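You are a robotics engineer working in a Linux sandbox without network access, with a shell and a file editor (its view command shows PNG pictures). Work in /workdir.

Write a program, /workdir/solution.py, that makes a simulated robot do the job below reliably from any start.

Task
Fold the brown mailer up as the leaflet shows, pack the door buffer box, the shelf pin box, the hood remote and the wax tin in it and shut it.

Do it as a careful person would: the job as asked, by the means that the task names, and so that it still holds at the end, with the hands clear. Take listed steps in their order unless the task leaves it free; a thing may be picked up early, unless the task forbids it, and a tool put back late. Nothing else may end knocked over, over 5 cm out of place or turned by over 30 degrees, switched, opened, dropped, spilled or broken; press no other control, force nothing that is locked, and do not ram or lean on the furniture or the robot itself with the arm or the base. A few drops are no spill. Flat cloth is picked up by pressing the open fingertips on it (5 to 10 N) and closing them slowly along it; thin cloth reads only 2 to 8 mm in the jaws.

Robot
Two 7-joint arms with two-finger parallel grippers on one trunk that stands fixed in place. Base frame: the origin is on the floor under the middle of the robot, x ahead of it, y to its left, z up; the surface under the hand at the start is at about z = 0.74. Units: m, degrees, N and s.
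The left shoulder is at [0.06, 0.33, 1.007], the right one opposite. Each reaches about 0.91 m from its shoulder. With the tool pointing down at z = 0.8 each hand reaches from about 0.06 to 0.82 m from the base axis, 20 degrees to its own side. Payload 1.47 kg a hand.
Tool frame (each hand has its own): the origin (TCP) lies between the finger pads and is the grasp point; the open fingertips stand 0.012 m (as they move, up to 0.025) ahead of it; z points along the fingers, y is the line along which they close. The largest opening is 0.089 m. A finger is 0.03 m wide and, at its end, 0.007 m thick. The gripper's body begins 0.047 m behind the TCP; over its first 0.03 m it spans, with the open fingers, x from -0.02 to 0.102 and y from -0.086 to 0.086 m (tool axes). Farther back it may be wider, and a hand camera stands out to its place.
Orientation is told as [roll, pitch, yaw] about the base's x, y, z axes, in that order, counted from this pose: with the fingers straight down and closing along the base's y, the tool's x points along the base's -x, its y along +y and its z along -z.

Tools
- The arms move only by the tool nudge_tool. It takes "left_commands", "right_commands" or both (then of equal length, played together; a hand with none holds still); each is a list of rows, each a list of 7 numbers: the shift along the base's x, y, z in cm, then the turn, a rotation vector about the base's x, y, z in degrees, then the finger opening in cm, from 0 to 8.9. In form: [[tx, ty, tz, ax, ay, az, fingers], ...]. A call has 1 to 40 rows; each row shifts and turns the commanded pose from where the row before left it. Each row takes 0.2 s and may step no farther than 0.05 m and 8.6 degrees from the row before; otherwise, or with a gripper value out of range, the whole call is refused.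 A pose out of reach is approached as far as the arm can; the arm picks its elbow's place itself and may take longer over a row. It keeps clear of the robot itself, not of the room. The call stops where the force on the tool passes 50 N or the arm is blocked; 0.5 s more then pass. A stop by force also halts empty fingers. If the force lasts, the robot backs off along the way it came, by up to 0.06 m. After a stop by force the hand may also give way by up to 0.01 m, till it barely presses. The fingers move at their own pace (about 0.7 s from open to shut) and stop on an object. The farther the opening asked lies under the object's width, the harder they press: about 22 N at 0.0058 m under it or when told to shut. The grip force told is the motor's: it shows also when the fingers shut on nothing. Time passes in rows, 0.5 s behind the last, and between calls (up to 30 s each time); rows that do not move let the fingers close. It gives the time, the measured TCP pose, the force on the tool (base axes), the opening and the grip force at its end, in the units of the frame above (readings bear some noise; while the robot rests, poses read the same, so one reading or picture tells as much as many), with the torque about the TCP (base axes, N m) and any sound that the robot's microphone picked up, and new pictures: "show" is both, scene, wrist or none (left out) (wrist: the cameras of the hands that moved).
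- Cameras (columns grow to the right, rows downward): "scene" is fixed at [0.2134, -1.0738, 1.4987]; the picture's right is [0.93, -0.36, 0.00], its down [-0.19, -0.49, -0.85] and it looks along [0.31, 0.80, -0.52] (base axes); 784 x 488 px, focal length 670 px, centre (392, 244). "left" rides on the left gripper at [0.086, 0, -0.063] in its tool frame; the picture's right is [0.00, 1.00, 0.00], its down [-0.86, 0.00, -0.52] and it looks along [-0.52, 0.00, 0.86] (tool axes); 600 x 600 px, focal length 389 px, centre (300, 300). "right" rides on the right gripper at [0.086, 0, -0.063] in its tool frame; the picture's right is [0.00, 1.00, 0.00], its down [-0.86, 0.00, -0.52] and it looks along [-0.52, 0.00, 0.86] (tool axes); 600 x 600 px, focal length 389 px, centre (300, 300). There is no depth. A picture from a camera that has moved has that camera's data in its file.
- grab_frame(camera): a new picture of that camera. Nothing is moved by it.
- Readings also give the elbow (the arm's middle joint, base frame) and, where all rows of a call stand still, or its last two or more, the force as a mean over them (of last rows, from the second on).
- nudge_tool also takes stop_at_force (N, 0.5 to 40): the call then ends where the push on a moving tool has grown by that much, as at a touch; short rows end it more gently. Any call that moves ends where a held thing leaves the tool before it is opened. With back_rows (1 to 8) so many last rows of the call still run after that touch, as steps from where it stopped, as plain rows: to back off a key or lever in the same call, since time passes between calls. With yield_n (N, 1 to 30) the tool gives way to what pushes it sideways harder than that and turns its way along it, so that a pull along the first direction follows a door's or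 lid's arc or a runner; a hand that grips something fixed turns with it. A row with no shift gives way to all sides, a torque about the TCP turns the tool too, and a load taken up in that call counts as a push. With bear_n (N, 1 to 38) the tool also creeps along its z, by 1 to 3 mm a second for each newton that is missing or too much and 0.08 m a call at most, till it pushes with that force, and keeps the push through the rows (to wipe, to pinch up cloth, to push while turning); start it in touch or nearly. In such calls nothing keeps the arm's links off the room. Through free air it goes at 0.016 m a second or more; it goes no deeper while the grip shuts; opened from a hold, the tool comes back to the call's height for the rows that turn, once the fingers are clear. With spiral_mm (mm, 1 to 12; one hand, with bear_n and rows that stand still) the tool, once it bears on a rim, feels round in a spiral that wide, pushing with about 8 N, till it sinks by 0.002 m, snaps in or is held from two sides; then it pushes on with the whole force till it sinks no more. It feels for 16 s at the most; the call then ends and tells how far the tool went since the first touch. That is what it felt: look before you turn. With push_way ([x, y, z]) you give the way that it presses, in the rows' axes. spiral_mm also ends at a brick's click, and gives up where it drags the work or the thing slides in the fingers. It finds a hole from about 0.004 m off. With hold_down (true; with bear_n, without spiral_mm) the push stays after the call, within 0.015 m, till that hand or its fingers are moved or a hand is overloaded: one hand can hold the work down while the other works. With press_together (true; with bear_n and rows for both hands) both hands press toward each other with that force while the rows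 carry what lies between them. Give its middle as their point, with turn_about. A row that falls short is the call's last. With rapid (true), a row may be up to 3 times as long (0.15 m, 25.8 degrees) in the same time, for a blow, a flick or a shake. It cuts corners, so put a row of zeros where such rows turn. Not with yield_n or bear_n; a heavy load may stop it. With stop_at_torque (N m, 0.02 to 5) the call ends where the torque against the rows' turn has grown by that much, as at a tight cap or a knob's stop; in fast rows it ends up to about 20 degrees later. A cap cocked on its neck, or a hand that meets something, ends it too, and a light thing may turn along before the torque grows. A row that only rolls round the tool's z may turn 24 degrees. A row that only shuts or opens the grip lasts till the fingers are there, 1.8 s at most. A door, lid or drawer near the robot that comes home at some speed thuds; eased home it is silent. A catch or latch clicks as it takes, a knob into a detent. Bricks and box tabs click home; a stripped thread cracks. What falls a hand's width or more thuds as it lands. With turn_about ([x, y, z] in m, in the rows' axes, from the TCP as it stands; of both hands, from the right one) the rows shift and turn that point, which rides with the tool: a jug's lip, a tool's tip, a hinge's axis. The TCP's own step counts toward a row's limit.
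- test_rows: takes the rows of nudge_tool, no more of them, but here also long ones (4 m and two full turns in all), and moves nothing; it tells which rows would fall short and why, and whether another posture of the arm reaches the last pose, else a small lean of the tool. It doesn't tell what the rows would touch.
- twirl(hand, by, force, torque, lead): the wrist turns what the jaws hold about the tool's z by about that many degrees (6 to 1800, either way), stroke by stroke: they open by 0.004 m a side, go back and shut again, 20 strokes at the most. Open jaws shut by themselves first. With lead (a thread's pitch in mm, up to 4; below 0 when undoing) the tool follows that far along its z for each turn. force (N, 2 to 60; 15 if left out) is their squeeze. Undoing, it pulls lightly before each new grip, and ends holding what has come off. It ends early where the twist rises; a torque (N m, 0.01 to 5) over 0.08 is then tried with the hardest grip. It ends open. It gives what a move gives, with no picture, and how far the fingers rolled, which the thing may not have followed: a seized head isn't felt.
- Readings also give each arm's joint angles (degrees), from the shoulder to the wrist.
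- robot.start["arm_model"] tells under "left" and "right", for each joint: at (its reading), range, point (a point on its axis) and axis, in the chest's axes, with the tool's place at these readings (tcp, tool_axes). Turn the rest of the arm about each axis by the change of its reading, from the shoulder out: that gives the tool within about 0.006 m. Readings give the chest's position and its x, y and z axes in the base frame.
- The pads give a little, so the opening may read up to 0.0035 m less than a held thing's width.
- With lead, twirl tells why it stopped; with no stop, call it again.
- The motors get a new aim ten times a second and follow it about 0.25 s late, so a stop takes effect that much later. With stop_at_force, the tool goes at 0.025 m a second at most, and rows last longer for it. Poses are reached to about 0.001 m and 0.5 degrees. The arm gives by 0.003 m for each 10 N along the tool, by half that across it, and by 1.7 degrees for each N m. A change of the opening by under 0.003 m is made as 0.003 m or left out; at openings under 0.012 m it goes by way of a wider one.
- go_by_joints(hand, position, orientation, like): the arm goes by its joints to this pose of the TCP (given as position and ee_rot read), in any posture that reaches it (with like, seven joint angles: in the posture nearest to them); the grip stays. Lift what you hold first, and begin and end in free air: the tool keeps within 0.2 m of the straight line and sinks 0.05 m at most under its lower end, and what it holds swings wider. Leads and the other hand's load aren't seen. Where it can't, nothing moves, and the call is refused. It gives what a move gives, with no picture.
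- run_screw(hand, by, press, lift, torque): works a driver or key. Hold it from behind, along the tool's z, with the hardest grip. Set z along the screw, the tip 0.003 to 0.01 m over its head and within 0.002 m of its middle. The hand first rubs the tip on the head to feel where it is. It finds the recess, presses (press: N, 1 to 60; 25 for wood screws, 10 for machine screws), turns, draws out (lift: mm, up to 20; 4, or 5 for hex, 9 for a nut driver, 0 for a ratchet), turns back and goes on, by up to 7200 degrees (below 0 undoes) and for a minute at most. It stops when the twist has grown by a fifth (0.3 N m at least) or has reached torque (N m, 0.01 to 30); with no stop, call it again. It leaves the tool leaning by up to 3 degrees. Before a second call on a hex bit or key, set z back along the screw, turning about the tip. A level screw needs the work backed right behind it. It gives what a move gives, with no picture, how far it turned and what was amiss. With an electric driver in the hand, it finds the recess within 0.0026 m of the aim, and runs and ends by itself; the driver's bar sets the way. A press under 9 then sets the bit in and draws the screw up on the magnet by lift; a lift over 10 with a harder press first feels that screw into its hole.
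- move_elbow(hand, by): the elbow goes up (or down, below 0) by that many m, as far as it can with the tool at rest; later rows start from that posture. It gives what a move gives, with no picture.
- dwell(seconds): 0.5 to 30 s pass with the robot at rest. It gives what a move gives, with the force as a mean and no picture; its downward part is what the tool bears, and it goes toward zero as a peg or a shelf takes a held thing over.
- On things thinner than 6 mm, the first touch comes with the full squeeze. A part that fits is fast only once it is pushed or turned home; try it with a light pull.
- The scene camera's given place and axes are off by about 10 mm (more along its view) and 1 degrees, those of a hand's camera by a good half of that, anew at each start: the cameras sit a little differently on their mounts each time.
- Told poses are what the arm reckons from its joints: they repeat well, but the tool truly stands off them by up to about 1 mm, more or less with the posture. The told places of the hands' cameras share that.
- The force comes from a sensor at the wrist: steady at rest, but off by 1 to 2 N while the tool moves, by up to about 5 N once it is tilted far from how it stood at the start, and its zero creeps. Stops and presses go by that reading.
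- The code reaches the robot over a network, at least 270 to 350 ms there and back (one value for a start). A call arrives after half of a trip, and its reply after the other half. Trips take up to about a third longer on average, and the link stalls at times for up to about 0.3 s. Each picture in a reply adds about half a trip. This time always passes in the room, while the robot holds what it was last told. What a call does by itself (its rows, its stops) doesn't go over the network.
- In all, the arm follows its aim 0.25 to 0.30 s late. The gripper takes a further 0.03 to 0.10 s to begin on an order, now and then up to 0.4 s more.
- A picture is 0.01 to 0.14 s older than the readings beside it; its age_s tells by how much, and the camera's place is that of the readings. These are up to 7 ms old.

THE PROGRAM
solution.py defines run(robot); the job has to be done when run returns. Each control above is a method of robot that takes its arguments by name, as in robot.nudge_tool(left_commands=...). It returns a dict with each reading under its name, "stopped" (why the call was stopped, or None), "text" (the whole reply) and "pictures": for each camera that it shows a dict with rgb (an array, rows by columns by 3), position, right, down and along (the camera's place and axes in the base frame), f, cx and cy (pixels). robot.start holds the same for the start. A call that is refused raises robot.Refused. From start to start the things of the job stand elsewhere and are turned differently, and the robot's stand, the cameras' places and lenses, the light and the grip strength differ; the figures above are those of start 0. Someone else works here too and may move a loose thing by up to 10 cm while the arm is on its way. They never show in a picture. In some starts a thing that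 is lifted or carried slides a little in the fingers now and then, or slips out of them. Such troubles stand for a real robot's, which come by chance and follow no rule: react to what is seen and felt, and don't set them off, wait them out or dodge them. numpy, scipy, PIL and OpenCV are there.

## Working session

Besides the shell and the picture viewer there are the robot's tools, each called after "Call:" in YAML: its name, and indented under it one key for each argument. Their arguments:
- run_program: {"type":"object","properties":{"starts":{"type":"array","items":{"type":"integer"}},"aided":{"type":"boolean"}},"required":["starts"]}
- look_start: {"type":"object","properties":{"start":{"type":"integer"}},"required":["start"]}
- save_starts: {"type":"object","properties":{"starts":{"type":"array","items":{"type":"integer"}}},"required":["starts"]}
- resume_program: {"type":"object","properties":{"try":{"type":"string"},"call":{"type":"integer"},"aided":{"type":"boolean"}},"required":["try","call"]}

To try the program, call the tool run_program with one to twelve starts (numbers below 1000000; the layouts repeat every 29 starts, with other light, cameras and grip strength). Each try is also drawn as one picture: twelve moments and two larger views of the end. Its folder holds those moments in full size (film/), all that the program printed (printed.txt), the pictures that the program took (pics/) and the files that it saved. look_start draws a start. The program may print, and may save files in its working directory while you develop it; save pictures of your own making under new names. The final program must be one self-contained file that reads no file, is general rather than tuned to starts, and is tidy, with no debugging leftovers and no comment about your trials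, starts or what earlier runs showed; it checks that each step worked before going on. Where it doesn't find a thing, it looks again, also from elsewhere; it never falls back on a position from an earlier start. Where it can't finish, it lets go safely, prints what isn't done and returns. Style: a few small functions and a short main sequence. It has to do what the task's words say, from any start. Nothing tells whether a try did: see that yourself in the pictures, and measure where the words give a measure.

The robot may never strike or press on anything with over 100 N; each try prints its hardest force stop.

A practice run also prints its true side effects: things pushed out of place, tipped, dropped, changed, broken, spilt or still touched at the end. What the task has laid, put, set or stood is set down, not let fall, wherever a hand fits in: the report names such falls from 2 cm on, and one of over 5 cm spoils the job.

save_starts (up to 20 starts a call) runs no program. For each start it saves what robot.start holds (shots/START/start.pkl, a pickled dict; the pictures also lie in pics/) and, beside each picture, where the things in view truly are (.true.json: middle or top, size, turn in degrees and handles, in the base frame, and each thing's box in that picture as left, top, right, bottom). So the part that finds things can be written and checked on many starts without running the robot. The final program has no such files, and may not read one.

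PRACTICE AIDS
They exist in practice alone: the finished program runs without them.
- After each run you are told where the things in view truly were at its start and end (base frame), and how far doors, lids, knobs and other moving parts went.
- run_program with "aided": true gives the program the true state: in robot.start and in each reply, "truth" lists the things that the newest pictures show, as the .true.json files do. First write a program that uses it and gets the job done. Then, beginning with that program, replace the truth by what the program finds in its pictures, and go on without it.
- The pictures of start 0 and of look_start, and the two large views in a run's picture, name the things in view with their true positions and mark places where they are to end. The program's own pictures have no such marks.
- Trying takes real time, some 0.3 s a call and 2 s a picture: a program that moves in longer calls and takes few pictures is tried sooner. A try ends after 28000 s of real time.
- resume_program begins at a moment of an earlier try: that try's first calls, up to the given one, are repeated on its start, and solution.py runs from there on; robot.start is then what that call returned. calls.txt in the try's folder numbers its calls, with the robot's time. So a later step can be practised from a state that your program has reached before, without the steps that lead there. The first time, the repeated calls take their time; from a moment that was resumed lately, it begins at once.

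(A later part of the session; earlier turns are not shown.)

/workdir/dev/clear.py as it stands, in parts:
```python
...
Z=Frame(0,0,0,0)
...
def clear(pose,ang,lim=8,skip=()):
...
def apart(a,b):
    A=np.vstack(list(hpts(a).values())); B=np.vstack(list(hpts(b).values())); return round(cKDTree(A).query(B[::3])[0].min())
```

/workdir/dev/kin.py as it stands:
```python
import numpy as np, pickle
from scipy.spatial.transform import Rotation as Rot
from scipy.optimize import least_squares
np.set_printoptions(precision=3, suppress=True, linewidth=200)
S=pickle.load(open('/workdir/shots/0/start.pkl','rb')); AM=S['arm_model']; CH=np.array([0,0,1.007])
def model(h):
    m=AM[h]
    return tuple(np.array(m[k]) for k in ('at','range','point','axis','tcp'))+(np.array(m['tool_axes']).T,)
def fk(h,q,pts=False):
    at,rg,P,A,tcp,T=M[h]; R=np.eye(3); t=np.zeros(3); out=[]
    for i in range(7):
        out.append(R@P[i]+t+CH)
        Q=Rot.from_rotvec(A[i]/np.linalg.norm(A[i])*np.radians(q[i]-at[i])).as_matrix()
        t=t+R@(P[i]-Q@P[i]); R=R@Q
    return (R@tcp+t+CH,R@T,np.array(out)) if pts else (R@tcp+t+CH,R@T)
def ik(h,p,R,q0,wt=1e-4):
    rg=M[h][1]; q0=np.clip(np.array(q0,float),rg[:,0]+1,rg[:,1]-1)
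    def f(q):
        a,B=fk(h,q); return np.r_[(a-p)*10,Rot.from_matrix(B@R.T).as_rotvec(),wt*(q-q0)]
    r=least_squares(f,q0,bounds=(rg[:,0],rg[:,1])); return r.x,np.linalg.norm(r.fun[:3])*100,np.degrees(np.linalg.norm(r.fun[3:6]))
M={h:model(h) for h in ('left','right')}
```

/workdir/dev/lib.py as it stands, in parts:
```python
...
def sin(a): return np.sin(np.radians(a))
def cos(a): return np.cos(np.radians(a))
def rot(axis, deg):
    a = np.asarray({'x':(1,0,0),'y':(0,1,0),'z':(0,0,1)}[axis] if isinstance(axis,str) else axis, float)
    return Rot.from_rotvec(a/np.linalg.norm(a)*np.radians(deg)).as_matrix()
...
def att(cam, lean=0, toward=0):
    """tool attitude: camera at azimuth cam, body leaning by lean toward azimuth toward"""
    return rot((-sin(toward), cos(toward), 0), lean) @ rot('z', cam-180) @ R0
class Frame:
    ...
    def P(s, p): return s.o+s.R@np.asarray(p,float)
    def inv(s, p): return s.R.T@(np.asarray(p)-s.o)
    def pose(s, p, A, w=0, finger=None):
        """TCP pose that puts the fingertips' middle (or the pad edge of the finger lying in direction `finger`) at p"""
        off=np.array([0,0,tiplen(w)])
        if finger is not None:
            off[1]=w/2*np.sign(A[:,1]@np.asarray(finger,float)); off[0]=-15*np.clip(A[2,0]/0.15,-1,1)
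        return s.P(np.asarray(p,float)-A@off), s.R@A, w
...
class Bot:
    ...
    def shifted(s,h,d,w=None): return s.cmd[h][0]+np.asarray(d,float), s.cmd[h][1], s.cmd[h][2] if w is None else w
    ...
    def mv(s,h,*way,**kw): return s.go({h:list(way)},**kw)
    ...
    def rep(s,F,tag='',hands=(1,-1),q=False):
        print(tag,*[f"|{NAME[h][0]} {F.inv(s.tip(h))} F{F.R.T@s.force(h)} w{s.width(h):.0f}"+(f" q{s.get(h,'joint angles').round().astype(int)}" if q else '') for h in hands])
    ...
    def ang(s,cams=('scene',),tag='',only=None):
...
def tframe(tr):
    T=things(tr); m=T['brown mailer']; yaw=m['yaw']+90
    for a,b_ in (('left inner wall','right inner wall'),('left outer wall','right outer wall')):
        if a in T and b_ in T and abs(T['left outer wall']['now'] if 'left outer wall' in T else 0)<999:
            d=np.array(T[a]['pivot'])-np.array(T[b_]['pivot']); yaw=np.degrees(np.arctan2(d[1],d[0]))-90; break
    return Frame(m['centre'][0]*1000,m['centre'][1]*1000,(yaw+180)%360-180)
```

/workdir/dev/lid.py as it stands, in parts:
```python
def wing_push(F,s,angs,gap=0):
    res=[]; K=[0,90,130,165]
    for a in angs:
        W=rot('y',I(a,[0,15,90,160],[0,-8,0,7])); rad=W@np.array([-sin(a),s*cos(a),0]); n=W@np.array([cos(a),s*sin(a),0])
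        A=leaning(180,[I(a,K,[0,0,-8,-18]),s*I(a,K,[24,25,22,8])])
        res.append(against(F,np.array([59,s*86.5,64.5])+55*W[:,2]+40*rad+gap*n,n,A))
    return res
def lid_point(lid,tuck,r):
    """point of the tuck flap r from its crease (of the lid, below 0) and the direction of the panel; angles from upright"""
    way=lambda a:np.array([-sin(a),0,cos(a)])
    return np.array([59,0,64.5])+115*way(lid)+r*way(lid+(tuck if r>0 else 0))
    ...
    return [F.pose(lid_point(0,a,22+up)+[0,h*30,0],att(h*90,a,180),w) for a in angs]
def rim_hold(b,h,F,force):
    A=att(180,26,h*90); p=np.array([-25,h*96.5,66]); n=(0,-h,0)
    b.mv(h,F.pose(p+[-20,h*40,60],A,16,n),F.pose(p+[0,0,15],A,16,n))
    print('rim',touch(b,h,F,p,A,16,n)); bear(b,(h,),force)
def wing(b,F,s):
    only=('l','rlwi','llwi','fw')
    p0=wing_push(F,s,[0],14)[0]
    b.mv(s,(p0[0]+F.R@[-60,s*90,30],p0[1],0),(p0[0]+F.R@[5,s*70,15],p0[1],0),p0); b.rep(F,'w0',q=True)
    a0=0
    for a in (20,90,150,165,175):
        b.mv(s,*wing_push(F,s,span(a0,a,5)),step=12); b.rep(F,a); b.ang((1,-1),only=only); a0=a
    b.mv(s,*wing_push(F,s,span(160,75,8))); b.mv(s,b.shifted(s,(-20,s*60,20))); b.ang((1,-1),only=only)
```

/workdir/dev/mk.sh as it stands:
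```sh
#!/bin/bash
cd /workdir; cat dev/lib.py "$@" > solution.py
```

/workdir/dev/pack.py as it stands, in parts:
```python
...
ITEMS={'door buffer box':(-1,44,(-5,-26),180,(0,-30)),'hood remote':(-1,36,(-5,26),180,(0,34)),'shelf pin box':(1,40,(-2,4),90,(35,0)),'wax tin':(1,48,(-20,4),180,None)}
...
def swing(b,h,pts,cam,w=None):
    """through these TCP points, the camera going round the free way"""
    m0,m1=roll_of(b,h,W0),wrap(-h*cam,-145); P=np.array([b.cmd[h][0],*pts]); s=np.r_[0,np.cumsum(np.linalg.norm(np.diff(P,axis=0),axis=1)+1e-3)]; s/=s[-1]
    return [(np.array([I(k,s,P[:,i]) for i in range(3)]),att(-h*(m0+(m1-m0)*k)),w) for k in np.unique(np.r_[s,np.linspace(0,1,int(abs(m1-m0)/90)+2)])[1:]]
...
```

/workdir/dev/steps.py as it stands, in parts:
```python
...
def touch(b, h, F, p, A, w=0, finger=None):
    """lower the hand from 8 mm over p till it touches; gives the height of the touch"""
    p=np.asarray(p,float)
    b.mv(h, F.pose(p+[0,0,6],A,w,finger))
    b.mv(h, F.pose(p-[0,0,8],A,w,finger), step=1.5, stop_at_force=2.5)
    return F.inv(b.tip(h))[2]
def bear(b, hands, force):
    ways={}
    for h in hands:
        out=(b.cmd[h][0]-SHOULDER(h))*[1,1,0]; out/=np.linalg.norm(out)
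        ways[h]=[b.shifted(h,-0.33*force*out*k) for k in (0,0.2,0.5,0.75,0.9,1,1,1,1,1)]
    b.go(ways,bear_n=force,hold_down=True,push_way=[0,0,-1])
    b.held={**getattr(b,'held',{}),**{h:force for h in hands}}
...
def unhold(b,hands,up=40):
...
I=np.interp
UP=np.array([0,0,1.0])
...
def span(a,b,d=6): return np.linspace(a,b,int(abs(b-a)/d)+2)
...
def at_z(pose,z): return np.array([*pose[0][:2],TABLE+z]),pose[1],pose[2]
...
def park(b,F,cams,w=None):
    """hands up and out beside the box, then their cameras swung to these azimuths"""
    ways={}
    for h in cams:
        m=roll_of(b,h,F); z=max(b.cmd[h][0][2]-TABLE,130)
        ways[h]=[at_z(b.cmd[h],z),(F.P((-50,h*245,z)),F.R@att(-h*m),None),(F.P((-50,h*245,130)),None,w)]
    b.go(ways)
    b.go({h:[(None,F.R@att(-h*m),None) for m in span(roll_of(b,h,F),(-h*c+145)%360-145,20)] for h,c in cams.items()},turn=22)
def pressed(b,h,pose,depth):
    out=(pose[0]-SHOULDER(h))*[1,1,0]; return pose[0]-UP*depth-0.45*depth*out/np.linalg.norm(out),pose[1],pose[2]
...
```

Call:
resume_program:
  try: "044_start9"
  call: 413
  aided: true

```text
start 9: the program ran to its end; ended at 816 s after 55 calls; force stops 0; side effects: packing table is still touched; wb box left side is still touched; wb box left inner is still touched; picture: runs/045_start9/film.png
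truly, at the start (base frame, m): brown mailer middle [0.575, 0.005, 0.741], turned -93.0 degrees; door buffer box middle [0.558, -0.285, 0.748], turned -85.0 degrees; brown mailer inside top [0.579, 0.005, 0.743], turned -93.0 degrees; shelf pin box middle [0.52, 0.307, 0.749], turned -121.0 degrees; hood remote middle [0.719, -0.296, 0.748], turned -163.0 degrees; wax tin middle [0.716, 0.243, 0.749], turned 23.0 degrees; brown mailer right front ear middle [0.479, -0.111, 0.741], turned to -0.0 degrees (shut 90.0, open 0.0); brown mailer right inner wall middle [0.564, -0.194, 0.741], turned to 0.0 degrees (shut 90.0, open 0.0); brown mailer right wall top middle [0.566, -0.16, 0.741], turned to 0.0 degrees (shut 90.0, open 0.0); brown mailer left front ear middle [0.493, 0.131, 0.741], turned to -0.0 degrees (shut 90.0, open 0.0); brown mailer right outer wall middle [0.568, -0.125, 0.741], turned to -0.0 degrees (shut 90.0, open 0.0); brown mailer left inner wall middle [0.587, 0.204, 0.741], turned to 0.0 degrees (shut 90.0, open 0.0); brown mailer left wall top middle [0.585, 0.169, 0.741], turned to 0.0 degrees (shut 90.0, open 0.0); brown mailer left outer wall middle [0.583, 0.135, 0.741], turned to -0.0 degrees (shut 90.0, open 0.0); brown mailer right back ear middle [0.657, -0.121, 0.741], turned to 0.0 degrees (shut 90.0, open 0.0); brown mailer front wall middle [0.485, 0.01, 0.741], turned to 0.0 degrees (shut 90.0, open 0.0)
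truly, at the end (base frame, m): brown mailer middle [0.561, 0.02, 0.902], turned -91.0 degrees; door buffer box middle [0.552, -0.021, 0.917], turned 2.0 degrees; brown mailer inside top [0.564, 0.02, 0.904], turned -91.0 degrees; shelf pin box middle [0.584, 0.039, 0.916], turned 90.0 degrees; hood remote middle [0.721, -0.291, 0.748], turned -155.0 degrees; wax tin middle [0.649, 0.256, 0.749], turned 24.0 degrees; brown mailer left front ear middle [0.522, 0.117, 0.908], turned to 89.5 degrees (shut 90.0, open 0.0); brown mailer left outer wall middle [0.554, 0.122, 0.916], turned to 89.6 degrees (shut 90.0, open 0.0); brown mailer left inner wall middle [0.554, 0.116, 0.917], turned to 88.0 degrees (shut 90.0, open 0.0); brown mailer left wall top middle [0.546, 0.124, 0.947], turned to 92.5 degrees (shut 90.0, open 0.0); brown mailer front wall middle [0.496, 0.023, 0.917], turned to 89.4 degrees (shut 90.0, open 0.0); brown mailer left lid wing middle [0.591, 0.15, 1.015], turned to 0.0 degrees (shut 90.0, open 0.0); brown mailer back wall middle [0.611, 0.027, 0.947], turned to 89.5 degrees (shut 90.0, open 0.0); brown mailer lid middle [0.59, 0.041, 1.032], turned to -0.3 degrees (shut 90.0, open 0.0); brown mailer right wall top middle [0.545, -0.064, 0.978], turned to 92.8 degrees (shut 90.0, open 0.0); brown mailer right outer wall middle [0.552, -0.072, 0.948], turned to 89.6 degrees (shut 90.0, open 0.0)
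truly, parts that move: brown mailer right front ear turns from 90 (shut) to 0 (open) degrees: -0 at the start, -0 to 89.5 on the way, 89.5 at the end; brown mailer right inner wall turns from 90 (shut) to 0 (open) degrees: 0 at the start, 0 to 86.6 on the way, 86.6 at the end; brown mailer right wall top turns from 90 (shut) to 0 (open) degrees: 0 at the start, 0 to 92.9 on the way, 92.8 at the end; brown mailer left front ear turns from 90 (shut) to 0 (open) degrees: -0 at the start, -0 to 89.5 on the way, 89.5 at the end; brown mailer right outer wall turns from 90 (shut) to 0 (open) degrees: -0 at the start, -0 to 89.6 on the way, 89.6 at the end; brown mailer left inner wall turns from 90 (shut) to 0 (open) degrees: 0 at the start, 0 to 88 on the way, 88 at the end; brown mailer left wall top turns from 90 (shut) to 0 (open) degrees: 0 at the start, 0 to 92.6 on the way, 92.5 at the end; brown mailer left outer wall turns from 90 (shut) to 0 (open) degrees: -0 at the start, -0 to 89.6 on the way, 89.6 at the end
rim 58.39059653094364
w0 |l [-33.  107.3   5.8] F[-2.3  2.4  8.5] w16 q[ 134  -42 -119  135  -30   21 -145] |r [  88.9 -125.9  119.5] F[-0.5 -0.1  0.8] w0 q[ -42   45   66  104  -22   50 -153]
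20 |l [-33.  107.3   5.8] F[-1.7  1.8  7.9] w16 |r [  54.1 -130.   119.4] F[-0.5 -0.1  0.8] w0
 fw=89 llwi=0 rlwi=1 (F(514.0,16.0,0.9), 16, 0.768)
90 |l [-32.9 107.3   5.8] F[-1.7  1.7  7.9] w16 |r [ 19.1 -94.3 118.9] F[-0.7 -0.3  0.8] w0
 fw=89 llwi=0 rlwi=1 (F(514.0,16.0,1.0), 16, 0.768)
150 |l [-32.9 107.3   5.8] F[-1.7  1.7  8. ] w16 |r [ 30.1 -59.4 122.5] F[-0.6 -0.4  0.8] w0
 fw=89 rlwi=1 (F(514.0,16.0,1.0), 16, 0.768)
165 |l [-32.9 107.3   5.8] F[-1.7  1.5  7.3] w16 |r [ 40.5 -51.8 122.5] F[-0.5  0.   1. ] w0
 fw=89 rlwi=1 (F(514.0,16.0,1.0), 16, 0.768)
175 |l [-32.9 107.2   5.9] F[-1.7  1.2  7.7] w16 |r [ 46.2 -47.6 120.9] F[-1.4 -0.5  1.1] w0
 fw=89 rlwi=0 (F(516.0,17.0,2.3), 16, 0.768)
 fw=89 llwi=0 (F(514.0,16.0,0.9), 16, 0.768)
eased |l [483.  104.1   7.3] F[-0.4 -0.1 -1.7] w16
rim 53.947781581266895
w0 |l [ 89.6 126.2 119.4] F[-0.  -0.1 -1.7] w9 q[ 135  -46 -111  106  -25   48 -149] |r [ -31.5 -106.4   -2.9] F[-6.  -6.  27.7] w18 q[ -44   42   58  134  -25   20 -153]
20 |l [ 54.7 129.6 119.6] F[-0.3 -0.1 -1.7] w9 |r [ -31.5 -105.4   -3.1] F[-6.1 -3.6 26.4] w16
 fw=89 l=0 llwi=0 rlwi=0 (F(600.0,41.0,1.3), 25, 0.895)
90 |l [ 19.5  94.  119.2] F[-0.2  0.2 -1.5] w9 |r [ -31.5 -105.7   -3.3] F[-6.8 -4.7 28.7] w18
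 fw=89 l=0 llwi=0 rlwi=0 (F(566.0,5.0,1.0), 25, 0.895)
150 |l [ 30.9  60.4 122.9] F[-0.6 -0.1 -1.5] w9 |r [ -31.5 -105.2   -2.6] F[-5.9 -4.1 28.9] w14
 fw=89 l=0 llwi=0 rlwi=0 (F(575.0,-33.0,0.0), 18, 0.888)
165 |l [ 40.4  52.2 122.9] F[-0.7  0.2 -1.4] w9 |r [ -31.5 -105.5   -3.3] F[-4.8 -2.7 26.7] w18
 fw=89 l=0 llwi=0 rlwi=0 (F(585.0,-43.0,0.0), 18, 0.881)
  > stopped in row 2 (right hand): the held thing left the tool; the commanded pose is now the measured one
175 |l [ 40.9  51.6 122.9] F[-0.7  0.  -1.4] w9 |r [ -31.4 -105.6   -2.7] F[-6.4 -4.4 29.4] w13
 fw=89 l=0 llwi=0 rlwi=0 (F(585.0,-43.0,0.0), 18, 0.881)
  > stopped in row 2 (right hand): the held thing left the tool; the commanded pose is now the measured one
 fw=89 l=0 llwi=0 rlwi=0 (F(561.0,20.0,0.0), 17, 0.902)
```

```bash
cd /workdir; cat > dev/e.py <<'E'
def run(robot):
    b=Bot(robot); b.ang((1,-1,'scene')); F=tframe(b.T)
    print([(k[0],F.inv(np.array(b.T[k]['centre'])*1000),b.T[k]['yaw']) for k in ITEMS if k in b.T])
    park(b,F,{1:180,-1:180}); b.ang((1,-1))
    for h in (1,-1):
        A=att(180,26,h*90); n=(0,-h,0)
        b.mv(h,F.pose((-45,h*136,126),A,16,n))
        for v in (90,93,96):
            b.mv(h,F.pose((-25,h*v,80),A,16,n)); z=touch(b,h,F,(-25,h*v,66),A,16,n); b.rep(F,v,(h,)); b.ang((h,),only=('fw',)); b.mv(h,b.shifted(h,(0,0,15)))
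        park(b,F,{h:180})
E
dev/mk.sh dev/steps.py dev/pack.py dev/lid.py dev/e.py
```

```text
(no output)
```

Call:
resume_program:
  try: "044_start9"
  call: 413
  aided: true

```text
start 9: the program ran to its end; ended at 786 s after 43 calls; force stops 0; side effects: hood remote was let fall 2 cm into its place; picture: runs/046_start9/film.png
truly, at the start (base frame, m): brown mailer middle [0.575, 0.005, 0.741], turned -93.0 degrees; door buffer box middle [0.558, -0.285, 0.748], turned -85.0 degrees; brown mailer inside top [0.579, 0.005, 0.743], turned -93.0 degrees; shelf pin box middle [0.52, 0.307, 0.749], turned -121.0 degrees; hood remote middle [0.719, -0.296, 0.748], turned -163.0 degrees; wax tin middle [0.716, 0.243, 0.749], turned 23.0 degrees; brown mailer right front ear middle [0.479, -0.111, 0.741], turned to -0.0 degrees (shut 90.0, open 0.0); brown mailer right inner wall middle [0.564, -0.194, 0.741], turned to 0.0 degrees (shut 90.0, open 0.0); brown mailer right wall top middle [0.566, -0.16, 0.741], turned to 0.0 degrees (shut 90.0, open 0.0); brown mailer left front ear middle [0.493, 0.131, 0.741], turned to -0.0 degrees (shut 90.0, open 0.0); brown mailer right outer wall middle [0.568, -0.125, 0.741], turned to -0.0 degrees (shut 90.0, open 0.0); brown mailer left inner wall middle [0.587, 0.204, 0.741], turned to 0.0 degrees (shut 90.0, open 0.0); brown mailer left wall top middle [0.585, 0.169, 0.741], turned to 0.0 degrees (shut 90.0, open 0.0); brown mailer left outer wall middle [0.583, 0.135, 0.741], turned to -0.0 degrees (shut 90.0, open 0.0); brown mailer right back ear middle [0.657, -0.121, 0.741], turned to 0.0 degrees (shut 90.0, open 0.0); brown mailer front wall middle [0.485, 0.01, 0.741], turned to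 0.0 degrees (shut 90.0, open 0.0)
truly, at the end (base frame, m): brown mailer middle [0.514, 0.005, 0.741], turned -91.0 degrees; door buffer box middle [0.509, -0.057, 0.751], turned 1.0 degrees; brown mailer inside top [0.518, 0.005, 0.743], turned -91.0 degrees; shelf pin box middle [0.539, 0.008, 0.752], turned 90.0 degrees; hood remote middle [0.721, -0.291, 0.748], turned -155.0 degrees; wax tin middle [0.649, 0.256, 0.749], turned 24.0 degrees; brown mailer left wall top middle [0.515, 0.1, 0.804], turned to 91.5 degrees (shut 90.0, open 0.0); brown mailer right wall top middle [0.513, -0.09, 0.804], turned to 92.8 degrees (shut 90.0, open 0.0); brown mailer left lid wing middle [0.576, 0.115, 0.863], turned to 0.0 degrees (shut 90.0, open 0.0); brown mailer right lid wing middle [0.574, -0.106, 0.863], turned to 1.3 degrees (shut 90.0, open 0.0); brown mailer left front ear middle [0.482, 0.1, 0.772], turned to 89.5 degrees (shut 90.0, open 0.0); brown mailer left outer wall middle [0.515, 0.103, 0.773], turned to 89.6 degrees (shut 90.0, open 0.0); brown mailer right outer wall middle [0.513, -0.094, 0.773], turned to 89.6 degrees (shut 90.0, open 0.0); brown mailer left inner wall middle [0.515, 0.096, 0.773], turned to 87.9 degrees (shut 90.0, open 0.0); brown mailer right inner wall middle [0.514, -0.086, 0.773], turned to 86.6 degrees (shut 90.0, open 0.0); brown mailer right back ear middle [0.546, -0.091, 0.772], turned to 89.5 degrees (shut 90.0, open 0.0)
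truly, parts that move: brown mailer right front ear turns from 90 (shut) to 0 (open) degrees: -0 at the start, -0 to 89.5 on the way, 89.5 at the end; brown mailer right inner wall turns from 90 (shut) to 0 (open) degrees: 0 at the start, 0 to 86.6 on the way, 86.6 at the end; brown mailer right wall top turns from 90 (shut) to 0 (open) degrees: 0 at the start, 0 to 92.8 on the way, 92.8 at the end; brown mailer left front ear turns from 90 (shut) to 0 (open) degrees: -0 at the start, -0 to 89.5 on the way, 89.5 at the end; brown mailer right outer wall turns from 90 (shut) to 0 (open) degrees: -0 at the start, -0 to 89.6 on the way, 89.6 at the end; brown mailer left inner wall turns from 90 (shut) to 0 (open) degrees: 0 at the start, 0 to 87.9 on the way, 87.9 at the end; brown mailer left wall top turns from 90 (shut) to 0 (open) degrees: 0 at the start, 0 to 91.5 on the way, 91.5 at the end; brown mailer left outer wall turns from 90 (shut) to 0 (open) degrees: -0 at the start, -0 to 89.6 on the way, 89.6 at the end
 fw=89 lfe=90 liw=88 low=90 lwt=92 rfe=90 riw=87 rlwi=1 row=90 rwt=93 (F(515.0,3.0,-0.3), 0, 0.741)
[('d', array([ -4.7, -61. ,  11. ]), 1.0), ('h', array([ 207.6, -292.9,    8. ]), -155.0), ('s', array([25. ,  4.1, 12. ]), 90.0), ('w', array([132.6, 253.7,   9. ]), 24.0)]
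 fw=89 lfe=90 liw=88 low=90 lwt=92 rlwi=1 row=90 rwt=93 (F(515.0,3.0,-0.3), 0, 0.741)
90 |l [-24.3  96.6  55.9] F[-0.5 -1.   0.5] w16
 fw=89 (F(515.0,4.0,0.0), 0, 0.741)
93 |l [-25.   99.6  59.6] F[-0.2 -0.1 -0.6] w16
 fw=89 (F(514.0,5.0,-1.0), 0, 0.741)
96 |l [-24.6 103.3  61.6] F[-0.1  0.2  0. ] w16
 fw=89 (F(514.0,5.0,-1.0), 0, 0.741)
90 |r [-25.  -97.2  61.7] F[-0.7 -0.4  1. ] w16
 fw=89 (F(514.0,5.0,-1.0), 0, 0.741)
93 |r [ -25.4 -100.1   61.9] F[-0.6 -0.9  1.6] w16
 fw=89 (F(514.0,5.0,-1.0), 0, 0.741)
96 |r [ -24.7 -103.6   61.9] F[-0.6 -0.8  1.8] w16
 fw=89 (F(514.0,5.0,-1.0), 0, 0.741)
```

```bash
cd /workdir
python3 - <<'E'
s=open('dev/lid.py').read()
i=s.index('def rim_hold'); j=s.index('def wing(')
s=s[:i]+'''def rim_hold(b,h,F,force):
    A=att(h*90,10,h*90); p=np.array([-28,h*106,67])
    b.mv(h,F.pose(p+[-20,h*40,60],A,36),F.pose(p+[0,0,15],A,36))
    print('rim',touch(b,h,F,p,A,36)); b.mv(h,b.shifted(h,F.R@[0,-h*2,-2])); bear(b,(h,),force)
'''+s[j:]
open('dev/lid.py','w').write(s)
E
cat > dev/e.py <<'E'
def run(robot):
    b=Bot(robot); b.ang((1,-1)); F=tframe(b.T)
    park(b,F,{1:90,-1:180})
    rim_hold(b,1,F,28); wing(b,F,-1)
    unhold(b,(1,),40); park(b,F,{1:180,-1:-90}); b.ang((1,-1)); F=tframe(b.T)
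    rim_hold(b,-1,F,28); wing(b,F,1)
    robot.grab_frame(camera='scene')
E
dev/mk.sh dev/steps.py dev/pack.py dev/lid.py dev/e.py
```

```text
(no output)
```

Call:
resume_program:
  try: "044_start9"
  call: 413
  aided: true

```text
start 9: the program ran to its end; ended at 825 s after 61 calls; force stops 0; side effects: wb box right side is still touched; wb box right roll is still touched; hood remote was let fall 2 cm into its place; picture: runs/047_start9/film.png
truly, at the start (base frame, m): brown mailer middle [0.575, 0.005, 0.741], turned -93.0 degrees; door buffer box middle [0.558, -0.285, 0.748], turned -85.0 degrees; brown mailer inside top [0.579, 0.005, 0.743], turned -93.0 degrees; shelf pin box middle [0.52, 0.307, 0.749], turned -121.0 degrees; hood remote middle [0.719, -0.296, 0.748], turned -163.0 degrees; wax tin middle [0.716, 0.243, 0.749], turned 23.0 degrees; brown mailer right front ear middle [0.479, -0.111, 0.741], turned to -0.0 degrees (shut 90.0, open 0.0); brown mailer right inner wall middle [0.564, -0.194, 0.741], turned to 0.0 degrees (shut 90.0, open 0.0); brown mailer right wall top middle [0.566, -0.16, 0.741], turned to 0.0 degrees (shut 90.0, open 0.0); brown mailer left front ear middle [0.493, 0.131, 0.741], turned to -0.0 degrees (shut 90.0, open 0.0); brown mailer right outer wall middle [0.568, -0.125, 0.741], turned to -0.0 degrees (shut 90.0, open 0.0); brown mailer left inner wall middle [0.587, 0.204, 0.741], turned to 0.0 degrees (shut 90.0, open 0.0); brown mailer left wall top middle [0.585, 0.169, 0.741], turned to 0.0 degrees (shut 90.0, open 0.0); brown mailer left outer wall middle [0.583, 0.135, 0.741], turned to -0.0 degrees (shut 90.0, open 0.0); brown mailer right back ear middle [0.657, -0.121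, 0.741], turned to 0.0 degrees (shut 90.0, open 0.0); brown mailer front wall middle [0.485, 0.01, 0.741], turned to 0.0 degrees (shut 90.0, open 0.0)
truly, at the end (base frame, m): brown mailer middle [0.511, 0.003, 0.741], turned -90.0 degrees; door buffer box middle [0.507, -0.058, 0.751], turned 1.0 degrees; brown mailer inside top [0.515, 0.003, 0.743], turned -90.0 degrees; shelf pin box middle [0.536, 0.007, 0.752], turned 91.0 degrees; hood remote middle [0.721, -0.291, 0.748], turned -155.0 degrees; wax tin middle [0.649, 0.256, 0.749], turned 24.0 degrees; brown mailer right wall top middle [0.511, -0.092, 0.804], turned to 92.8 degrees (shut 90.0, open 0.0); brown mailer right outer wall middle [0.511, -0.095, 0.773], turned to 89.9 degrees (shut 90.0, open 0.0); brown mailer right inner wall middle [0.511, -0.088, 0.773], turned to 86.5 degrees (shut 90.0, open 0.0); brown mailer right lid wing middle [0.55, -0.08, 0.863], turned to 99.6 degrees (shut 90.0, open 0.0); brown mailer right back ear middle [0.544, -0.092, 0.772], turned to 89.6 degrees (shut 90.0, open 0.0); brown mailer left lid wing middle [0.551, 0.086, 0.863], turned to 99.2 degrees (shut 90.0, open 0.0); brown mailer left wall top middle [0.512, 0.098, 0.804], turned to 91.5 degrees (shut 90.0, open 0.0); brown mailer front wall middle [0.452, 0.003, 0.773], turned to 89.5 degrees (shut 90.0, open 0.0); brown mailer lid middle [0.573, 0.003, 0.862], turned to -1.4 degrees (shut 90.0, open 0.0); brown mailer left outer wall middle [0.512, 0.102, 0.773], turned to 89.6 degrees (shut 90.0, open 0.0)
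truly, parts that move: brown mailer right front ear turns from 90 (shut) to 0 (open) degrees: -0 at the start, -0 to 90 on the way, 90 at the end; brown mailer right inner wall turns from 90 (shut) to 0 (open) degrees: 0 at the start, 0 to 86.6 on the way, 86.5 at the end; brown mailer right wall top turns from 90 (shut) to 0 (open) degrees: 0 at the start, 0 to 92.8 on the way, 92.8 at the end; brown mailer left front ear turns from 90 (shut) to 0 (open) degrees: -0 at the start, -0 to 90 on the way, 89.5 at the end; brown mailer right outer wall turns from 90 (shut) to 0 (open) degrees: -0 at the start, -0 to 90.4 on the way, 89.9 at the end; brown mailer left inner wall turns from 90 (shut) to 0 (open) degrees: 0 at the start, 0 to 87.9 on the way, 87.8 at the end; brown mailer left wall top turns from 90 (shut) to 0 (open) degrees: 0 at the start, 0 to 91.5 on the way, 91.5 at the end; brown mailer left outer wall turns from 90 (shut) to 0 (open) degrees: -0 at the start, -0 to 90.4 on the way, 89.6 at the end
 fw=89 lfe=90 liw=88 low=90 lwt=92 rfe=90 riw=87 rlwi=1 row=90 rwt=93 (F(515.0,3.0,-0.3), 0, 0.741)
rim 64.31227013187413
w0 |l [-27.5 104.8  63.6] F[-0.9 -0.2 27.9] w38 q[-12  14  36 130   3  33 110] |r [  89.8 -126.9  119.4] F[-0.1 -0.   0.9] w0 q[ -46   50   72  105  -31   51 -146]
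20 |l [-27.6 104.6  63.6] F[-1.2  0.2 28.1] w38 |r [  54.2 -130.3  119.9] F[ 1.6 -0.5  1.5] w0
 fw=89 llwi=0 rlwi=12 (F(514.0,2.0,-0.9), 0, 0.741)
90 |l [-28.1 105.4  63.3] F[-2.4  1.8 28.7] w38 |r [ 18.9 -96.2 119.6] F[ 0.9 -3.2  1.3] w0
 fw=89 llwi=0 rlwi=92 (F(512.0,2.0,-2.2), 1, 0.744)
150 |l [-28.  105.1  63.4] F[-1.9  1.1 28.6] w38 |r [ 30.3 -60.9 122.5] F[-1.5 -1.9  0.5] w0
 fw=89 l=-4 llwi=0 rlwi=152 (F(513.0,2.0,-1.9), 1, 0.743)
165 |l [-27.8 104.8  63.3] F[-1.4  0.3 27.9] w38 |r [ 39.4 -52.  122.9] F[-1.3 -0.6  1.7] w0
 l=-4 llwi=0 rlwi=167 (F(513.0,2.0,-1.6), 0, 0.741)
175 |l [-27.8 104.8  63.3] F[-1.2  0.1 27.7] w38 |r [ 46.5 -48.6 121.1] F[-2.3 -1.3  0.7] w0
 l=-6 llwi=0 rlwi=172 (F(513.0,2.0,-2.0), 0, 0.742)
 fw=89 l=-2 llwi=0 rlwi=100 (F(513.0,2.0,-1.5), 0, 0.741)
  > stopped in row 5 (left hand): the held thing left the tool; the commanded pose is now the measured one
eased |l [488.2 107.1  64.6] F[-0.4 -0.3 -0.3] w35
 bw=89 fw=89 l=-1 lbe=90 lfe=90 liw=88 low=90 lwt=92 rfe=90 riw=87 rlwi=100 row=90 rwt=93 (F(513.0,2.0,-1.2), 0, 0.741)
rim 64.93451946443861
w0 |l [ 90.  125.9 119.6] F[-0.3  0.4 -0.4] w0 q[ 135  -51 -108  104  -32   53 -148] |r [ -28.4 -104.5   63.9] F[-0.9 -0.6 29. ] w38 q[-108  -16  132  130   36   38   89]
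20 |l [ 54.6 129.3 119.8] F[ 1.4  0.4 -0.3] w0 |r [ -28.6 -104.2   63.8] F[-0.9 -0.6 28.5] w38
 fw=90 llwi=11 rlwi=100 (F(512.0,3.0,-0.6), 0, 0.742)
90 |l [ 20.1  94.8 120. ] F[0.6 3.8 1.2] w0 |r [ -29.1 -105.2   63.4] F[-1.4 -2.1 27.7] w38
 fw=89 llwi=93 rlwi=100 (F(510.0,3.0,0.6), 2, 0.744)
150 |l [ 30.5  59.5 122.2] F[-1.7  0.9 -0.8] w0 |r [ -28.9 -105.6   63.4] F[-0.5 -1.3 27. ] w38
 l=-4 llwi=152 rlwi=100 (F(511.0,3.0,0.0), 2, 0.745)
165 |l [ 40.3  51.2 122.7] F[-1.5  0.5 -0.6] w0 |r [ -28.8 -105.2   63.4] F[-0.1 -0.9 26.9] w38
 l=-4 llwi=168 rlwi=100 (F(511.0,3.0,-0.3), 1, 0.743)
175 |l [ 47.4  47.  121.7] F[-2.2  1.5  0.3] w0 |r [ -28.8 -104.9   63.4] F[-0.1 -0.7 26.9] w38
 l=-6 llwi=172 rlwi=100 (F(511.0,3.0,0.0), 0, 0.742)
 fw=90 l=-1 llwi=99 rlwi=100 (F(511.0,3.0,-0.3), 0, 0.741)
```

```bash
cd /workdir; python3 - <<'E'
s=open('dev/lid.py').read()
s=s.replace("for a in (20,90,150,165,175):\n        b.mv(s,*wing_push(F,s,span(a0,a,5)),step=12); b.rep(F,a); b.ang((1,-1),only=only); a0=a","for a in (160,):\n        b.mv(s,*wing_push(F,s,span(a0,a,5)),step=12); b.rep(F,a); a0=a").replace("span(160,75,8)","span(152,75,8)")
i=s.index('def lid_point'); j=s.index('def rim_hold')
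s=s[:i]+'''def lid_point(lid,tuck,r,out=0):
    """point of the tuck flap r from its crease (of the lid, below 0), out off its middle; angles from upright"""
    way=lambda a:np.array([-sin(a),0,cos(a)]); a=lid+(tuck if r>0 else 0)
    return np.array([59,0,64.5])+115*way(lid)+r*way(a)+out*way(a-90)
def tuck_twist(F,h,angs,up=0,w=6):
    return [F.pose(lid_point(0,a,26+up)+[0,h*50,0],rot('y',-a)@att(-h*90,12,h*90),w) for a in angs]
def between(F,h,a,c):
    d=c-a; return F.pose((a+c)/2+[0,h*35,0],att(h*90,np.degrees(np.arctan2(d[2],d[0])),180),np.linalg.norm(d))
def tuck_bend(F,h,angs,up=0):
    res=[]
    for t in angs:
        a=lid_point(0,t,I(t,[80,100],[36,41]),I(t,[55,90],[5,1.5]))+[0,0,up]; res.append(between(F,h,a,np.array([63,0,a[2]])))
    return res
def lid_lead(F,h,angs):
    K=[0,30,60,68]
    return [between(F,h,lid_point(l,I(l,K,[117,117,116,114]),I(l,K,[41,37,35,33]),1.5),lid_point(l,0,-I(l,K,[18,35,38,38]),1.5)) for l in angs]
def lid_push(F,h,angs):
    return [between(F,h,lid_point(l,0,-38,1.5)-[62,0,0],lid_point(l,0,-38,1.5)) for l in angs]
'''+s[j:]
s+='''def shut(b,F,h):
    only=('l','tf','llwi','rlwi')
    park(b,F,{h:-h*90},24); p0=tuck_twist(F,h,[0],45,24)[0]
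    b.mv(h,at_z(b.cmd[h],290),p0,*tuck_twist(F,h,[0],0,24)); b.mv(h,(None,None,6)); b.rep(F,'fork',q=True); a0=0
    for a in (30,75,105):
        b.mv(h,*tuck_twist(F,h,span(a0,a,5))); b.rep(F,a,(h,),q=True); b.ang((1,-1),only=only); a0=a
    b.mv(h,*tuck_twist(F,h,span(100,55,6))); b.mv(h,*tuck_twist(F,h,[55],0,20),*tuck_twist(F,h,[55],55,20)); b.ang((1,-1),only=only)
    p0=tuck_bend(F,h,[55],25)[0]
    b.mv(h,(F.P((-40,h*120,290)),att(-h*90),None),*swing(b,h,[F.P((-40,h*120,290))],h*90)[:0])
    b.mv(h,*swing(b,h,[p0[0]+UP*20],h*90,p0[2]),p0,turn=8.4); b.rep(F,'above',q=True)
    b.mv(h,*tuck_bend(F,h,span(55,117,5)),step=10); b.rep(F,'bent'); b.ang((1,-1),only=only); a0=0
    for a in (15,35,55,68):
        b.mv(h,*lid_lead(F,h,span(a0,a,3))); b.rep(F,a); b.ang((1,-1),only=only); a0=a
    b.mv(h,*lid_push(F,h,[68]),step=5,turn=4); b.rep(F,'let go'); b.ang((1,-1),only=only)
    b.mv(h,*lid_push(F,h,span(68,90,3))); b.rep(F,90); b.ang((1,-1),only=only)
    b.mv(h,pressed(b,h,b.cmd[h],5),step=3); b.rep(F,'pressed'); b.ang((1,-1),only=only)
    b.mv(h,b.shifted(h,(0,0,10)),b.shifted(h,(0,0,70)),step=10); b.ang((1,-1),only=only)
'''
open('dev/lid.py','w').write(s)
E
cd dev; cat > t.py <<'E'
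from clear import *
import kin
np.set_printoptions(precision=0, suppress=True, linewidth=200)
exec(open('steps.py').read()); exec(open('lid.py').read())
BOX=dict(fw=90,bw=90,lfe=90,lbe=90,rfe=90,rbe=90,low=90,row=90,lwt=90,rwt=90,liw=90,riw=90,rwi=92,lwi=92)
F=Frame(516,0,0); H=Z.pose((-28,105,64),att(90,10,90),38)
def show(tag,fn,ang):
    global q
    p=fn(Z); P=fn(F); q,e,r=kin.ik('right',P[0]/1000,P[1],q); print(tag,clear(p,{**BOX,**ang},8),q,round(e),round(p[2]),apart(p,H),{k:v for k,v in clear(H,{**BOX,**ang},6,('low','lwt','liw','lfe','fw')).items()})
q=[0,35,50,105,-35,60,-40]
for a in (0,30,60,90,105): show(a,lambda F:tuck_twist(F,-1,[a])[0],dict(tf=a))
q=[0,35,50,105,-35,60,130]
for a in (55,80,100,117): show(a,lambda F:tuck_bend(F,-1,[a])[0],dict(tf=a))
for a in (0,15,30,45,60,68): show(a,lambda F:lid_lead(F,-1,[a])[0],dict(tf=116,l=a))
for a in (68,80,90): show(a,lambda F:lid_push(F,-1,[a])[0],dict(tf=180-a-8*(a<85),l=a))
E
python3 t.py
```

```text
0 {'tip+/tf': 2, 'fin+/tf': 2, 'tip-/tf': 2, 'fin-/tf': 2} [-23.  29.  59.  95. -16.  63. -53.] 0 6 94 {}
30 {'tip+/tf': 2, 'fin+/tf': 2, 'tip-/tf': 2, 'fin-/tf': 2} [-28.   2.  57. 130. -16.  18. -51.] 0 6 68 {}
60 {'tip+/tf': 2, 'fin+/tf': 2, 'tip-/tf': 2, 'fin-/tf': 2} [ -28.    0.   59.  134. -130.   21.   58.] 0 6 45 {}
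90 {'tip+/tf': 2, 'fin+/tf': 2, 'tip-/tf': 2, 'fin-/tf': 2} [ -12.   19.   53.  148. -153.   79.   68.] 0 6 41 {}
105 {'tip+/tf': 2, 'fin+/tf': 2, 'tip-/tf': 2, 'fin-/tf': 2} [  -1.   35.   39.  147. -166.  107.   64.] 0 6 44 {}
55 {'tip+/tf': 0} [ -7.  30.  49.  87. -23.  74. 135.] 0 31 96 {}
80 {'tip+/tf': 0} [ -8.  30.  49.  90. -24.  71. 135.] 0 39 91 {}
100 {'tip-/l': 3, 'tip+/tf': 0, 'tip-/tf': 3} [ -8.  30.  49.  92. -24.  69. 136.] 0 45 88 {}
117 {'tip-/l': 2, 'fin-/l': 7, 'tip+/tf': 0, 'tip-/tf': 2, 'fin-/tf': 7} [ -8.  31.  49.  93. -25.  67. 136.] 0 41 81 {}
0 {'tip-/l': 0, 'fin-/l': 6, 'tip+/tf': 0, 'tip-/tf': 0, 'fin-/tf': 6} [ -8.  32.  48.  92. -24.  69. 136.] 0 39 82 {}
15 {'tip-/l': 0, 'fin-/l': 6, 'tip+/tf': 0, 'tip-/tf': 7, 'fin-/tf': 7} [-10.  28.  50.  99. -23.  64. 137.] 0 38 65 {}
30 {'tip-/l': 0, 'tip+/tf': -1} [-11.  25.  51. 106. -23.  59. 139.] 0 40 53 {'tip+/lwi': 4}
45 {'tip-/l': 0, 'tip+/tf': 0} [-12.  16.  50. 121. -30.  42. 148.] 0 41 48 {'tip+/lwi': 4}
60 {'tip-/l': 0, 'tip+/tf': 0} [ -7.  12.  45. 131. -52.  29. 169.] 0 41 47 {'tip+/lwi': 3, 'tip-/lwi': 4}
68 {'tip+/fw': 8, 'tip-/l': 0, 'tip+/tf': 1} [ 46.   9.  -9. 135. -53.  20. 175.] 0 41 49 {'tip+/l': 5, 'tip+/lwi': 3, 'tip-/lwi': 4}
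68 {'tip-/l': 0} [ 30.  15.   6. 117.  -2.  48. 127.] 0 62 44 {'tip+/l': 5, 'tip+/lwi': 3, 'tip-/lwi': 4}
80 {'tip-/l': 0} [ 30.  16.   6. 119.  -2.  45. 127.] 0 62 42 {'tip+/l': 3, 'tip-/l': 5, 'tip+/lwi': 3, 'tip-/lwi': 3}
90 {'tip-/l': 0} [ 30.  17.   6. 120.  -3.  43. 128.] 0 62 42 {'tip+/l': 2, 'tip-/l': 2, 'tip+/lwi': 3, 'tip-/lwi': 3}
```

```bash
cd /workdir; sed -i 's/\[0,h\*50,0\],rot(.y.,-a)@att(-h\*90,12,h\*90)/[0,h*60,0],rot("y",-a)@att(-h*90,4,h*90)/; s/(a+c)\/2+\[0,h\*35,0\]/(a+c)\/2+[0,h*45,0]/; s/\[18,35,38,38\]/[18,35,44,46]/; s/lid_point(l,0,-38,1.5)-\[62,0,0\],lid_point(l,0,-38,1.5)/lid_point(l,0,-46,1.5)-[68,0,0],lid_point(l,0,-46,1.5)/' dev/lid.py; (cd dev; python3 t.py | cut -d'}' -f2); cat > dev/e.py <<'E'
def run(robot):
    b=Bot(robot); b.ang((1,-1)); F=tframe(b.T)
    park(b,F,{1:90,-1:180})
    rim_hold(b,1,F,28); wing(b,F,-1)
    unhold(b,(1,),40); park(b,F,{1:180,-1:-90}); b.ang((1,-1)); F=tframe(b.T)
    rim_hold(b,-1,F,28); wing(b,F,1); print('=====')
    shut(b,F,1)
    unhold(b,(-1,),40); park(b,F,{1:90,-1:-90}); b.ang((1,-1,'scene'))
E
dev/mk.sh dev/steps.py dev/pack.py dev/lid.py dev/e.py
```

```text
 [-16.  29.  53.  90. -21.  70. -49.] 0 6 88 {
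 [-20.   3.  51. 126. -30.  27. -37.] 0 6 60 {
 [ -18.   -0.   52.  135. -113.   28.   44.] 0 6 37 {
 [  -2.   19.   47.  146. -141.   82.   66.] 0 6 34 {
 [   9.   35.   36.  144. -152.  110.   68.] 0 6 38 {
 [ -9.  29.  50.  88. -23.  73. 134.] 0 31 105 {
 [ -9.  29.  49.  91. -23.  70. 134.] 0 39 100 {
 [-10.  29.  49.  94. -23.  68. 135.] 0 45 94 {
 [ -9.  30.  49.  94. -24.  67. 135.] 0 41 88 {
 [ -9.  31.  49.  93. -24.  68. 135.] 0 39 88 {
 [-11.  27.  50. 101. -23.  63. 136.] 0 38 72 {
 [-13.  24.  51. 108. -23.  58. 138.] 0 40 62 {'tip+/lwi': 4
 [-14.  17.  51. 120. -27.  44. 144.] 0 42 58 {'tip+/lwi': 4
 [-10.  14.  47. 129. -40.  32. 157.] 0 45 55 {'tip+/lwi': 3, 'tip-/lwi': 4
 [ -7.  14.  44. 131. -49.  29. 165.] 0 47 53 {'tip+/l': 5, 'tip+/lwi': 3, 'tip-/lwi': 4
 [-16.  25.  54. 117. -26.  51. 143.] 0 68 54 {'tip+/l': 5, 'tip+/lwi': 3, 'tip-/lwi': 4
 [-15.  26.  53. 118. -28.  49. 144.] 0 68 52 {'tip+/l': 3, 'tip-/l': 5, 'tip+/lwi': 3, 'tip-/lwi': 3
 [-14.  27.  52. 119. -29.  47. 145.] 0 68 52 {'tip+/l': 2, 'tip-/l': 2, 'tip+/lwi': 3, 'tip-/lwi': 3
```

Call:
resume_program:
  try: "044_start9"
  call: 413
  aided: true

```text
start 9: the program ran to its end; ended at 877 s after 85 calls; force stops 0; side effects: hood remote was let fall 2 cm into its place; picture: runs/048_start9/film.png
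truly, at the start (base frame, m): brown mailer middle [0.575, 0.005, 0.741], turned -93.0 degrees; door buffer box middle [0.558, -0.285, 0.748], turned -85.0 degrees; brown mailer inside top [0.579, 0.005, 0.743], turned -93.0 degrees; shelf pin box middle [0.52, 0.307, 0.749], turned -121.0 degrees; hood remote middle [0.719, -0.296, 0.748], turned -163.0 degrees; wax tin middle [0.716, 0.243, 0.749], turned 23.0 degrees; brown mailer right front ear middle [0.479, -0.111, 0.741], turned to -0.0 degrees (shut 90.0, open 0.0); brown mailer right inner wall middle [0.564, -0.194, 0.741], turned to 0.0 degrees (shut 90.0, open 0.0); brown mailer right wall top middle [0.566, -0.16, 0.741], turned to 0.0 degrees (shut 90.0, open 0.0); brown mailer left front ear middle [0.493, 0.131, 0.741], turned to -0.0 degrees (shut 90.0, open 0.0); brown mailer right outer wall middle [0.568, -0.125, 0.741], turned to -0.0 degrees (shut 90.0, open 0.0); brown mailer left inner wall middle [0.587, 0.204, 0.741], turned to 0.0 degrees (shut 90.0, open 0.0); brown mailer left wall top middle [0.585, 0.169, 0.741], turned to 0.0 degrees (shut 90.0, open 0.0); brown mailer left outer wall middle [0.583, 0.135, 0.741], turned to -0.0 degrees (shut 90.0, open 0.0); brown mailer right back ear middle [0.657, -0.121, 0.741], turned to 0.0 degrees (shut 90.0, open 0.0); brown mailer front wall middle [0.485, 0.01, 0.741], turned to 0.0 degrees (shut 90.0, open 0.0)
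truly, at the end (base frame, m): brown mailer middle [0.511, 0.004, 0.741], turned -90.0 degrees; hood remote middle [0.721, -0.291, 0.748], turned -155.0 degrees; wax tin middle [0.649, 0.256, 0.749], turned 24.0 degrees; brown mailer left wall top middle [0.511, 0.099, 0.804], turned to 91.4 degrees (shut 90.0, open 0.0); brown mailer right wall top middle [0.511, -0.091, 0.804], turned to 92.8 degrees (shut 90.0, open 0.0); brown mailer left outer wall middle [0.511, 0.102, 0.773], turned to 89.6 degrees (shut 90.0, open 0.0); brown mailer left inner wall middle [0.511, 0.095, 0.773], turned to 87.9 degrees (shut 90.0, open 0.0); brown mailer right outer wall middle [0.511, -0.095, 0.773], turned to 89.6 degrees (shut 90.0, open 0.0); brown mailer left lid wing middle [0.511, 0.091, 0.779], turned to 89.0 degrees (shut 90.0, open 0.0); brown mailer lid middle [0.511, 0.004, 0.802], turned to 91.1 degrees (shut 90.0, open 0.0); brown mailer front wall middle [0.451, 0.004, 0.773], turned to 89.2 degrees (shut 90.0, open 0.0); brown mailer tuck flap middle [0.455, 0.004, 0.772], turned to 88.5 degrees (shut 90.0, open 0.0)
truly, parts that move: brown mailer right front ear turns from 90 (shut) to 0 (open) degrees: -0 at the start, -0 to 89.5 on the way, 89.5 at the end; brown mailer right inner wall turns from 90 (shut) to 0 (open) degrees: 0 at the start, 0 to 86.6 on the way, 86.5 at the end; brown mailer right wall top turns from 90 (shut) to 0 (open) degrees: 0 at the start, 0 to 92.8 on the way, 92.8 at the end; brown mailer left front ear turns from 90 (shut) to 0 (open) degrees: -0 at the start, -0 to 89.7 on the way, 89.5 at the end; brown mailer right outer wall turns from 90 (shut) to 0 (open) degrees: -0 at the start, -0 to 90.3 on the way, 89.6 at the end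; brown mailer left inner wall turns from 90 (shut) to 0 (open) degrees: 0 at the start, 0 to 87.9 on the way, 87.9 at the end; brown mailer left wall top turns from 90 (shut) to 0 (open) degrees: 0 at the start, 0 to 91.5 on the way, 91.4 at the end; brown mailer left outer wall turns from 90 (shut) to 0 (open) degrees: -0 at the start, -0 to 90.1 on the way, 89.6 at the end
3.2] F[-1.9  0.6 -0.9] w0 |r [ -29.1 -106.2   63.5] F[-0.2 -1.9 26.6] w38
 fw=90 l=-1 llwi=85 rlwi=84 (F(511.0,4.0,0.0), 0, 0.741)
=====
fork |l [ 59.2  59.7 205.9] F[-0.6 -0.4 -0.1] w6 q[ 70  31 -57  89  31  74 -84] |r [ -28.9 -104.7   63.4] F[-1.3  0.1 28.6] w38 q[-108  -16  133  130   36   38   90]
30 |l [ 45.4  58.6 202.1] F[-2.8 -1.8 -0.4] w4 q[115  17 -86 127  15  24 -71]
 l=0 llwi=85 rlwi=84 tf=28 (F(511.0,4.0,0.0), 0, 0.742)
75 |l [ 33.7  58.5 186.7] F[-2.3 -1.5 -0.6] w3 q[110  51 -66 148  30 -41 -52]
 l=0 llwi=85 rlwi=84 tf=74 (F(511.0,4.0,0.0), 0, 0.741)
105 |l [ 34.1  58.8 173. ] F[-2.5 -1.3 -0.5] w3 q[104  90 -53 131  70 -56 -50]
 l=0 llwi=85 rlwi=84 tf=105 (F(511.0,4.0,0.0), 0, 0.741)
 l=-1 llwi=84 rlwi=84 tf=56 (F(511.0,4.0,0.0), 0, 0.742)
above |l [ 49.   44.4 228.6] F[-0.6 -0.3 -0.4] w31 q[ 166  -32 -121   85  -28   79  135] |r [ -28.7 -104.7   63.4] F[-1.   0.2 28.1] w38 q[-108  -16  133  130   36   38   90]
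bent |l [ 43.7  44.1 164.4] F[-1.  -0.8  5. ] w41 |r [ -28.8 -104.7   63.4] F[-0.8  0.1 28.2] w38
 l=4 llwi=84 rlwi=84 tf=117 (F(511.0,4.0,0.0), 0, 0.741)
15 |l [ 21.   45.2 151.9] F[-0.5 -0.4  3.3] w38 |r [ -28.7 -104.7   63.4] F[-0.9 -0.1 28. ] w38
 l=10 llwi=84 rlwi=84 tf=119 (F(511.0,4.0,0.0), 0, 0.741)
35 |l [ -2.4  44.3 130.5] F[ 0.7 -0.2  4.6] w40 |r [ -28.7 -104.7   63.4] F[-1.2 -0.3 28.6] w38
 l=28 llwi=84 rlwi=84 tf=122 (F(511.0,4.0,0.0), 0, 0.741)
55 |l [-19.4  43.7 103.6] F[-0.3 -1.6  3. ] w45 |r [ -28.7 -104.8   63.4] F[-1.  -0.2 28.5] w38
 l=48 llwi=88 rlwi=88 tf=121 (F(511.0,4.0,0.0), 0, 0.741)
68 |l [-24.9  43.8  84.6] F[-2.1 -0.7  4.5] w48 |r [ -28.8 -104.8   63.4] F[-1.  -0.  28.2] w38
 l=62 llwi=88 rlwi=88 tf=120 (F(511.0,4.0,0.0), 0, 0.741)
let go |l [-34.6  45.   93. ] F[2.2 0.8 3.8] w69 |r [ -28.7 -104.8   63.4] F[-1.   0.1 28.1] w38
 l=62 llwi=88 rlwi=88 tf=105 (F(511.0,4.0,0.0), 0, 0.741)
90 |l [-41.3  44.5  67.4] F[-0.1 -0.4  3.5] w69 |r [ -28.8 -104.8   63.4] F[-0.9  0.1 28.1] w38
 l=87 llwi=89 rlwi=89 tf=93 (F(511.0,4.0,0.0), 0, 0.741)
pressed |l [-42.3  45.   63.2] F[ 1.1 -1.   3.3] w69 |r [ -28.7 -104.8   63.4] F[-1.  -0.  28.4] w38
 l=91 llwi=89 rlwi=89 tf=88 (F(511.0,4.0,0.0), 0, 0.741)
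 l=91 llwi=89 rlwi=89 tf=88 (F(511.0,4.0,0.0), 0, 0.741)
  > stopped in row 5 (right hand): the held thing left the tool; the commanded pose is now the measured one
eased |r [ 482.3 -100.6   65.1] F[-0.4 -0.4  0.8] w35
 fw=89 l=91 liw=88 llwi=89 low=90 lwt=91 riw=86 rlwi=89 row=90 rwt=93 tf=88 (F(511.0,4.0,0.0), 0, 0.741)
```

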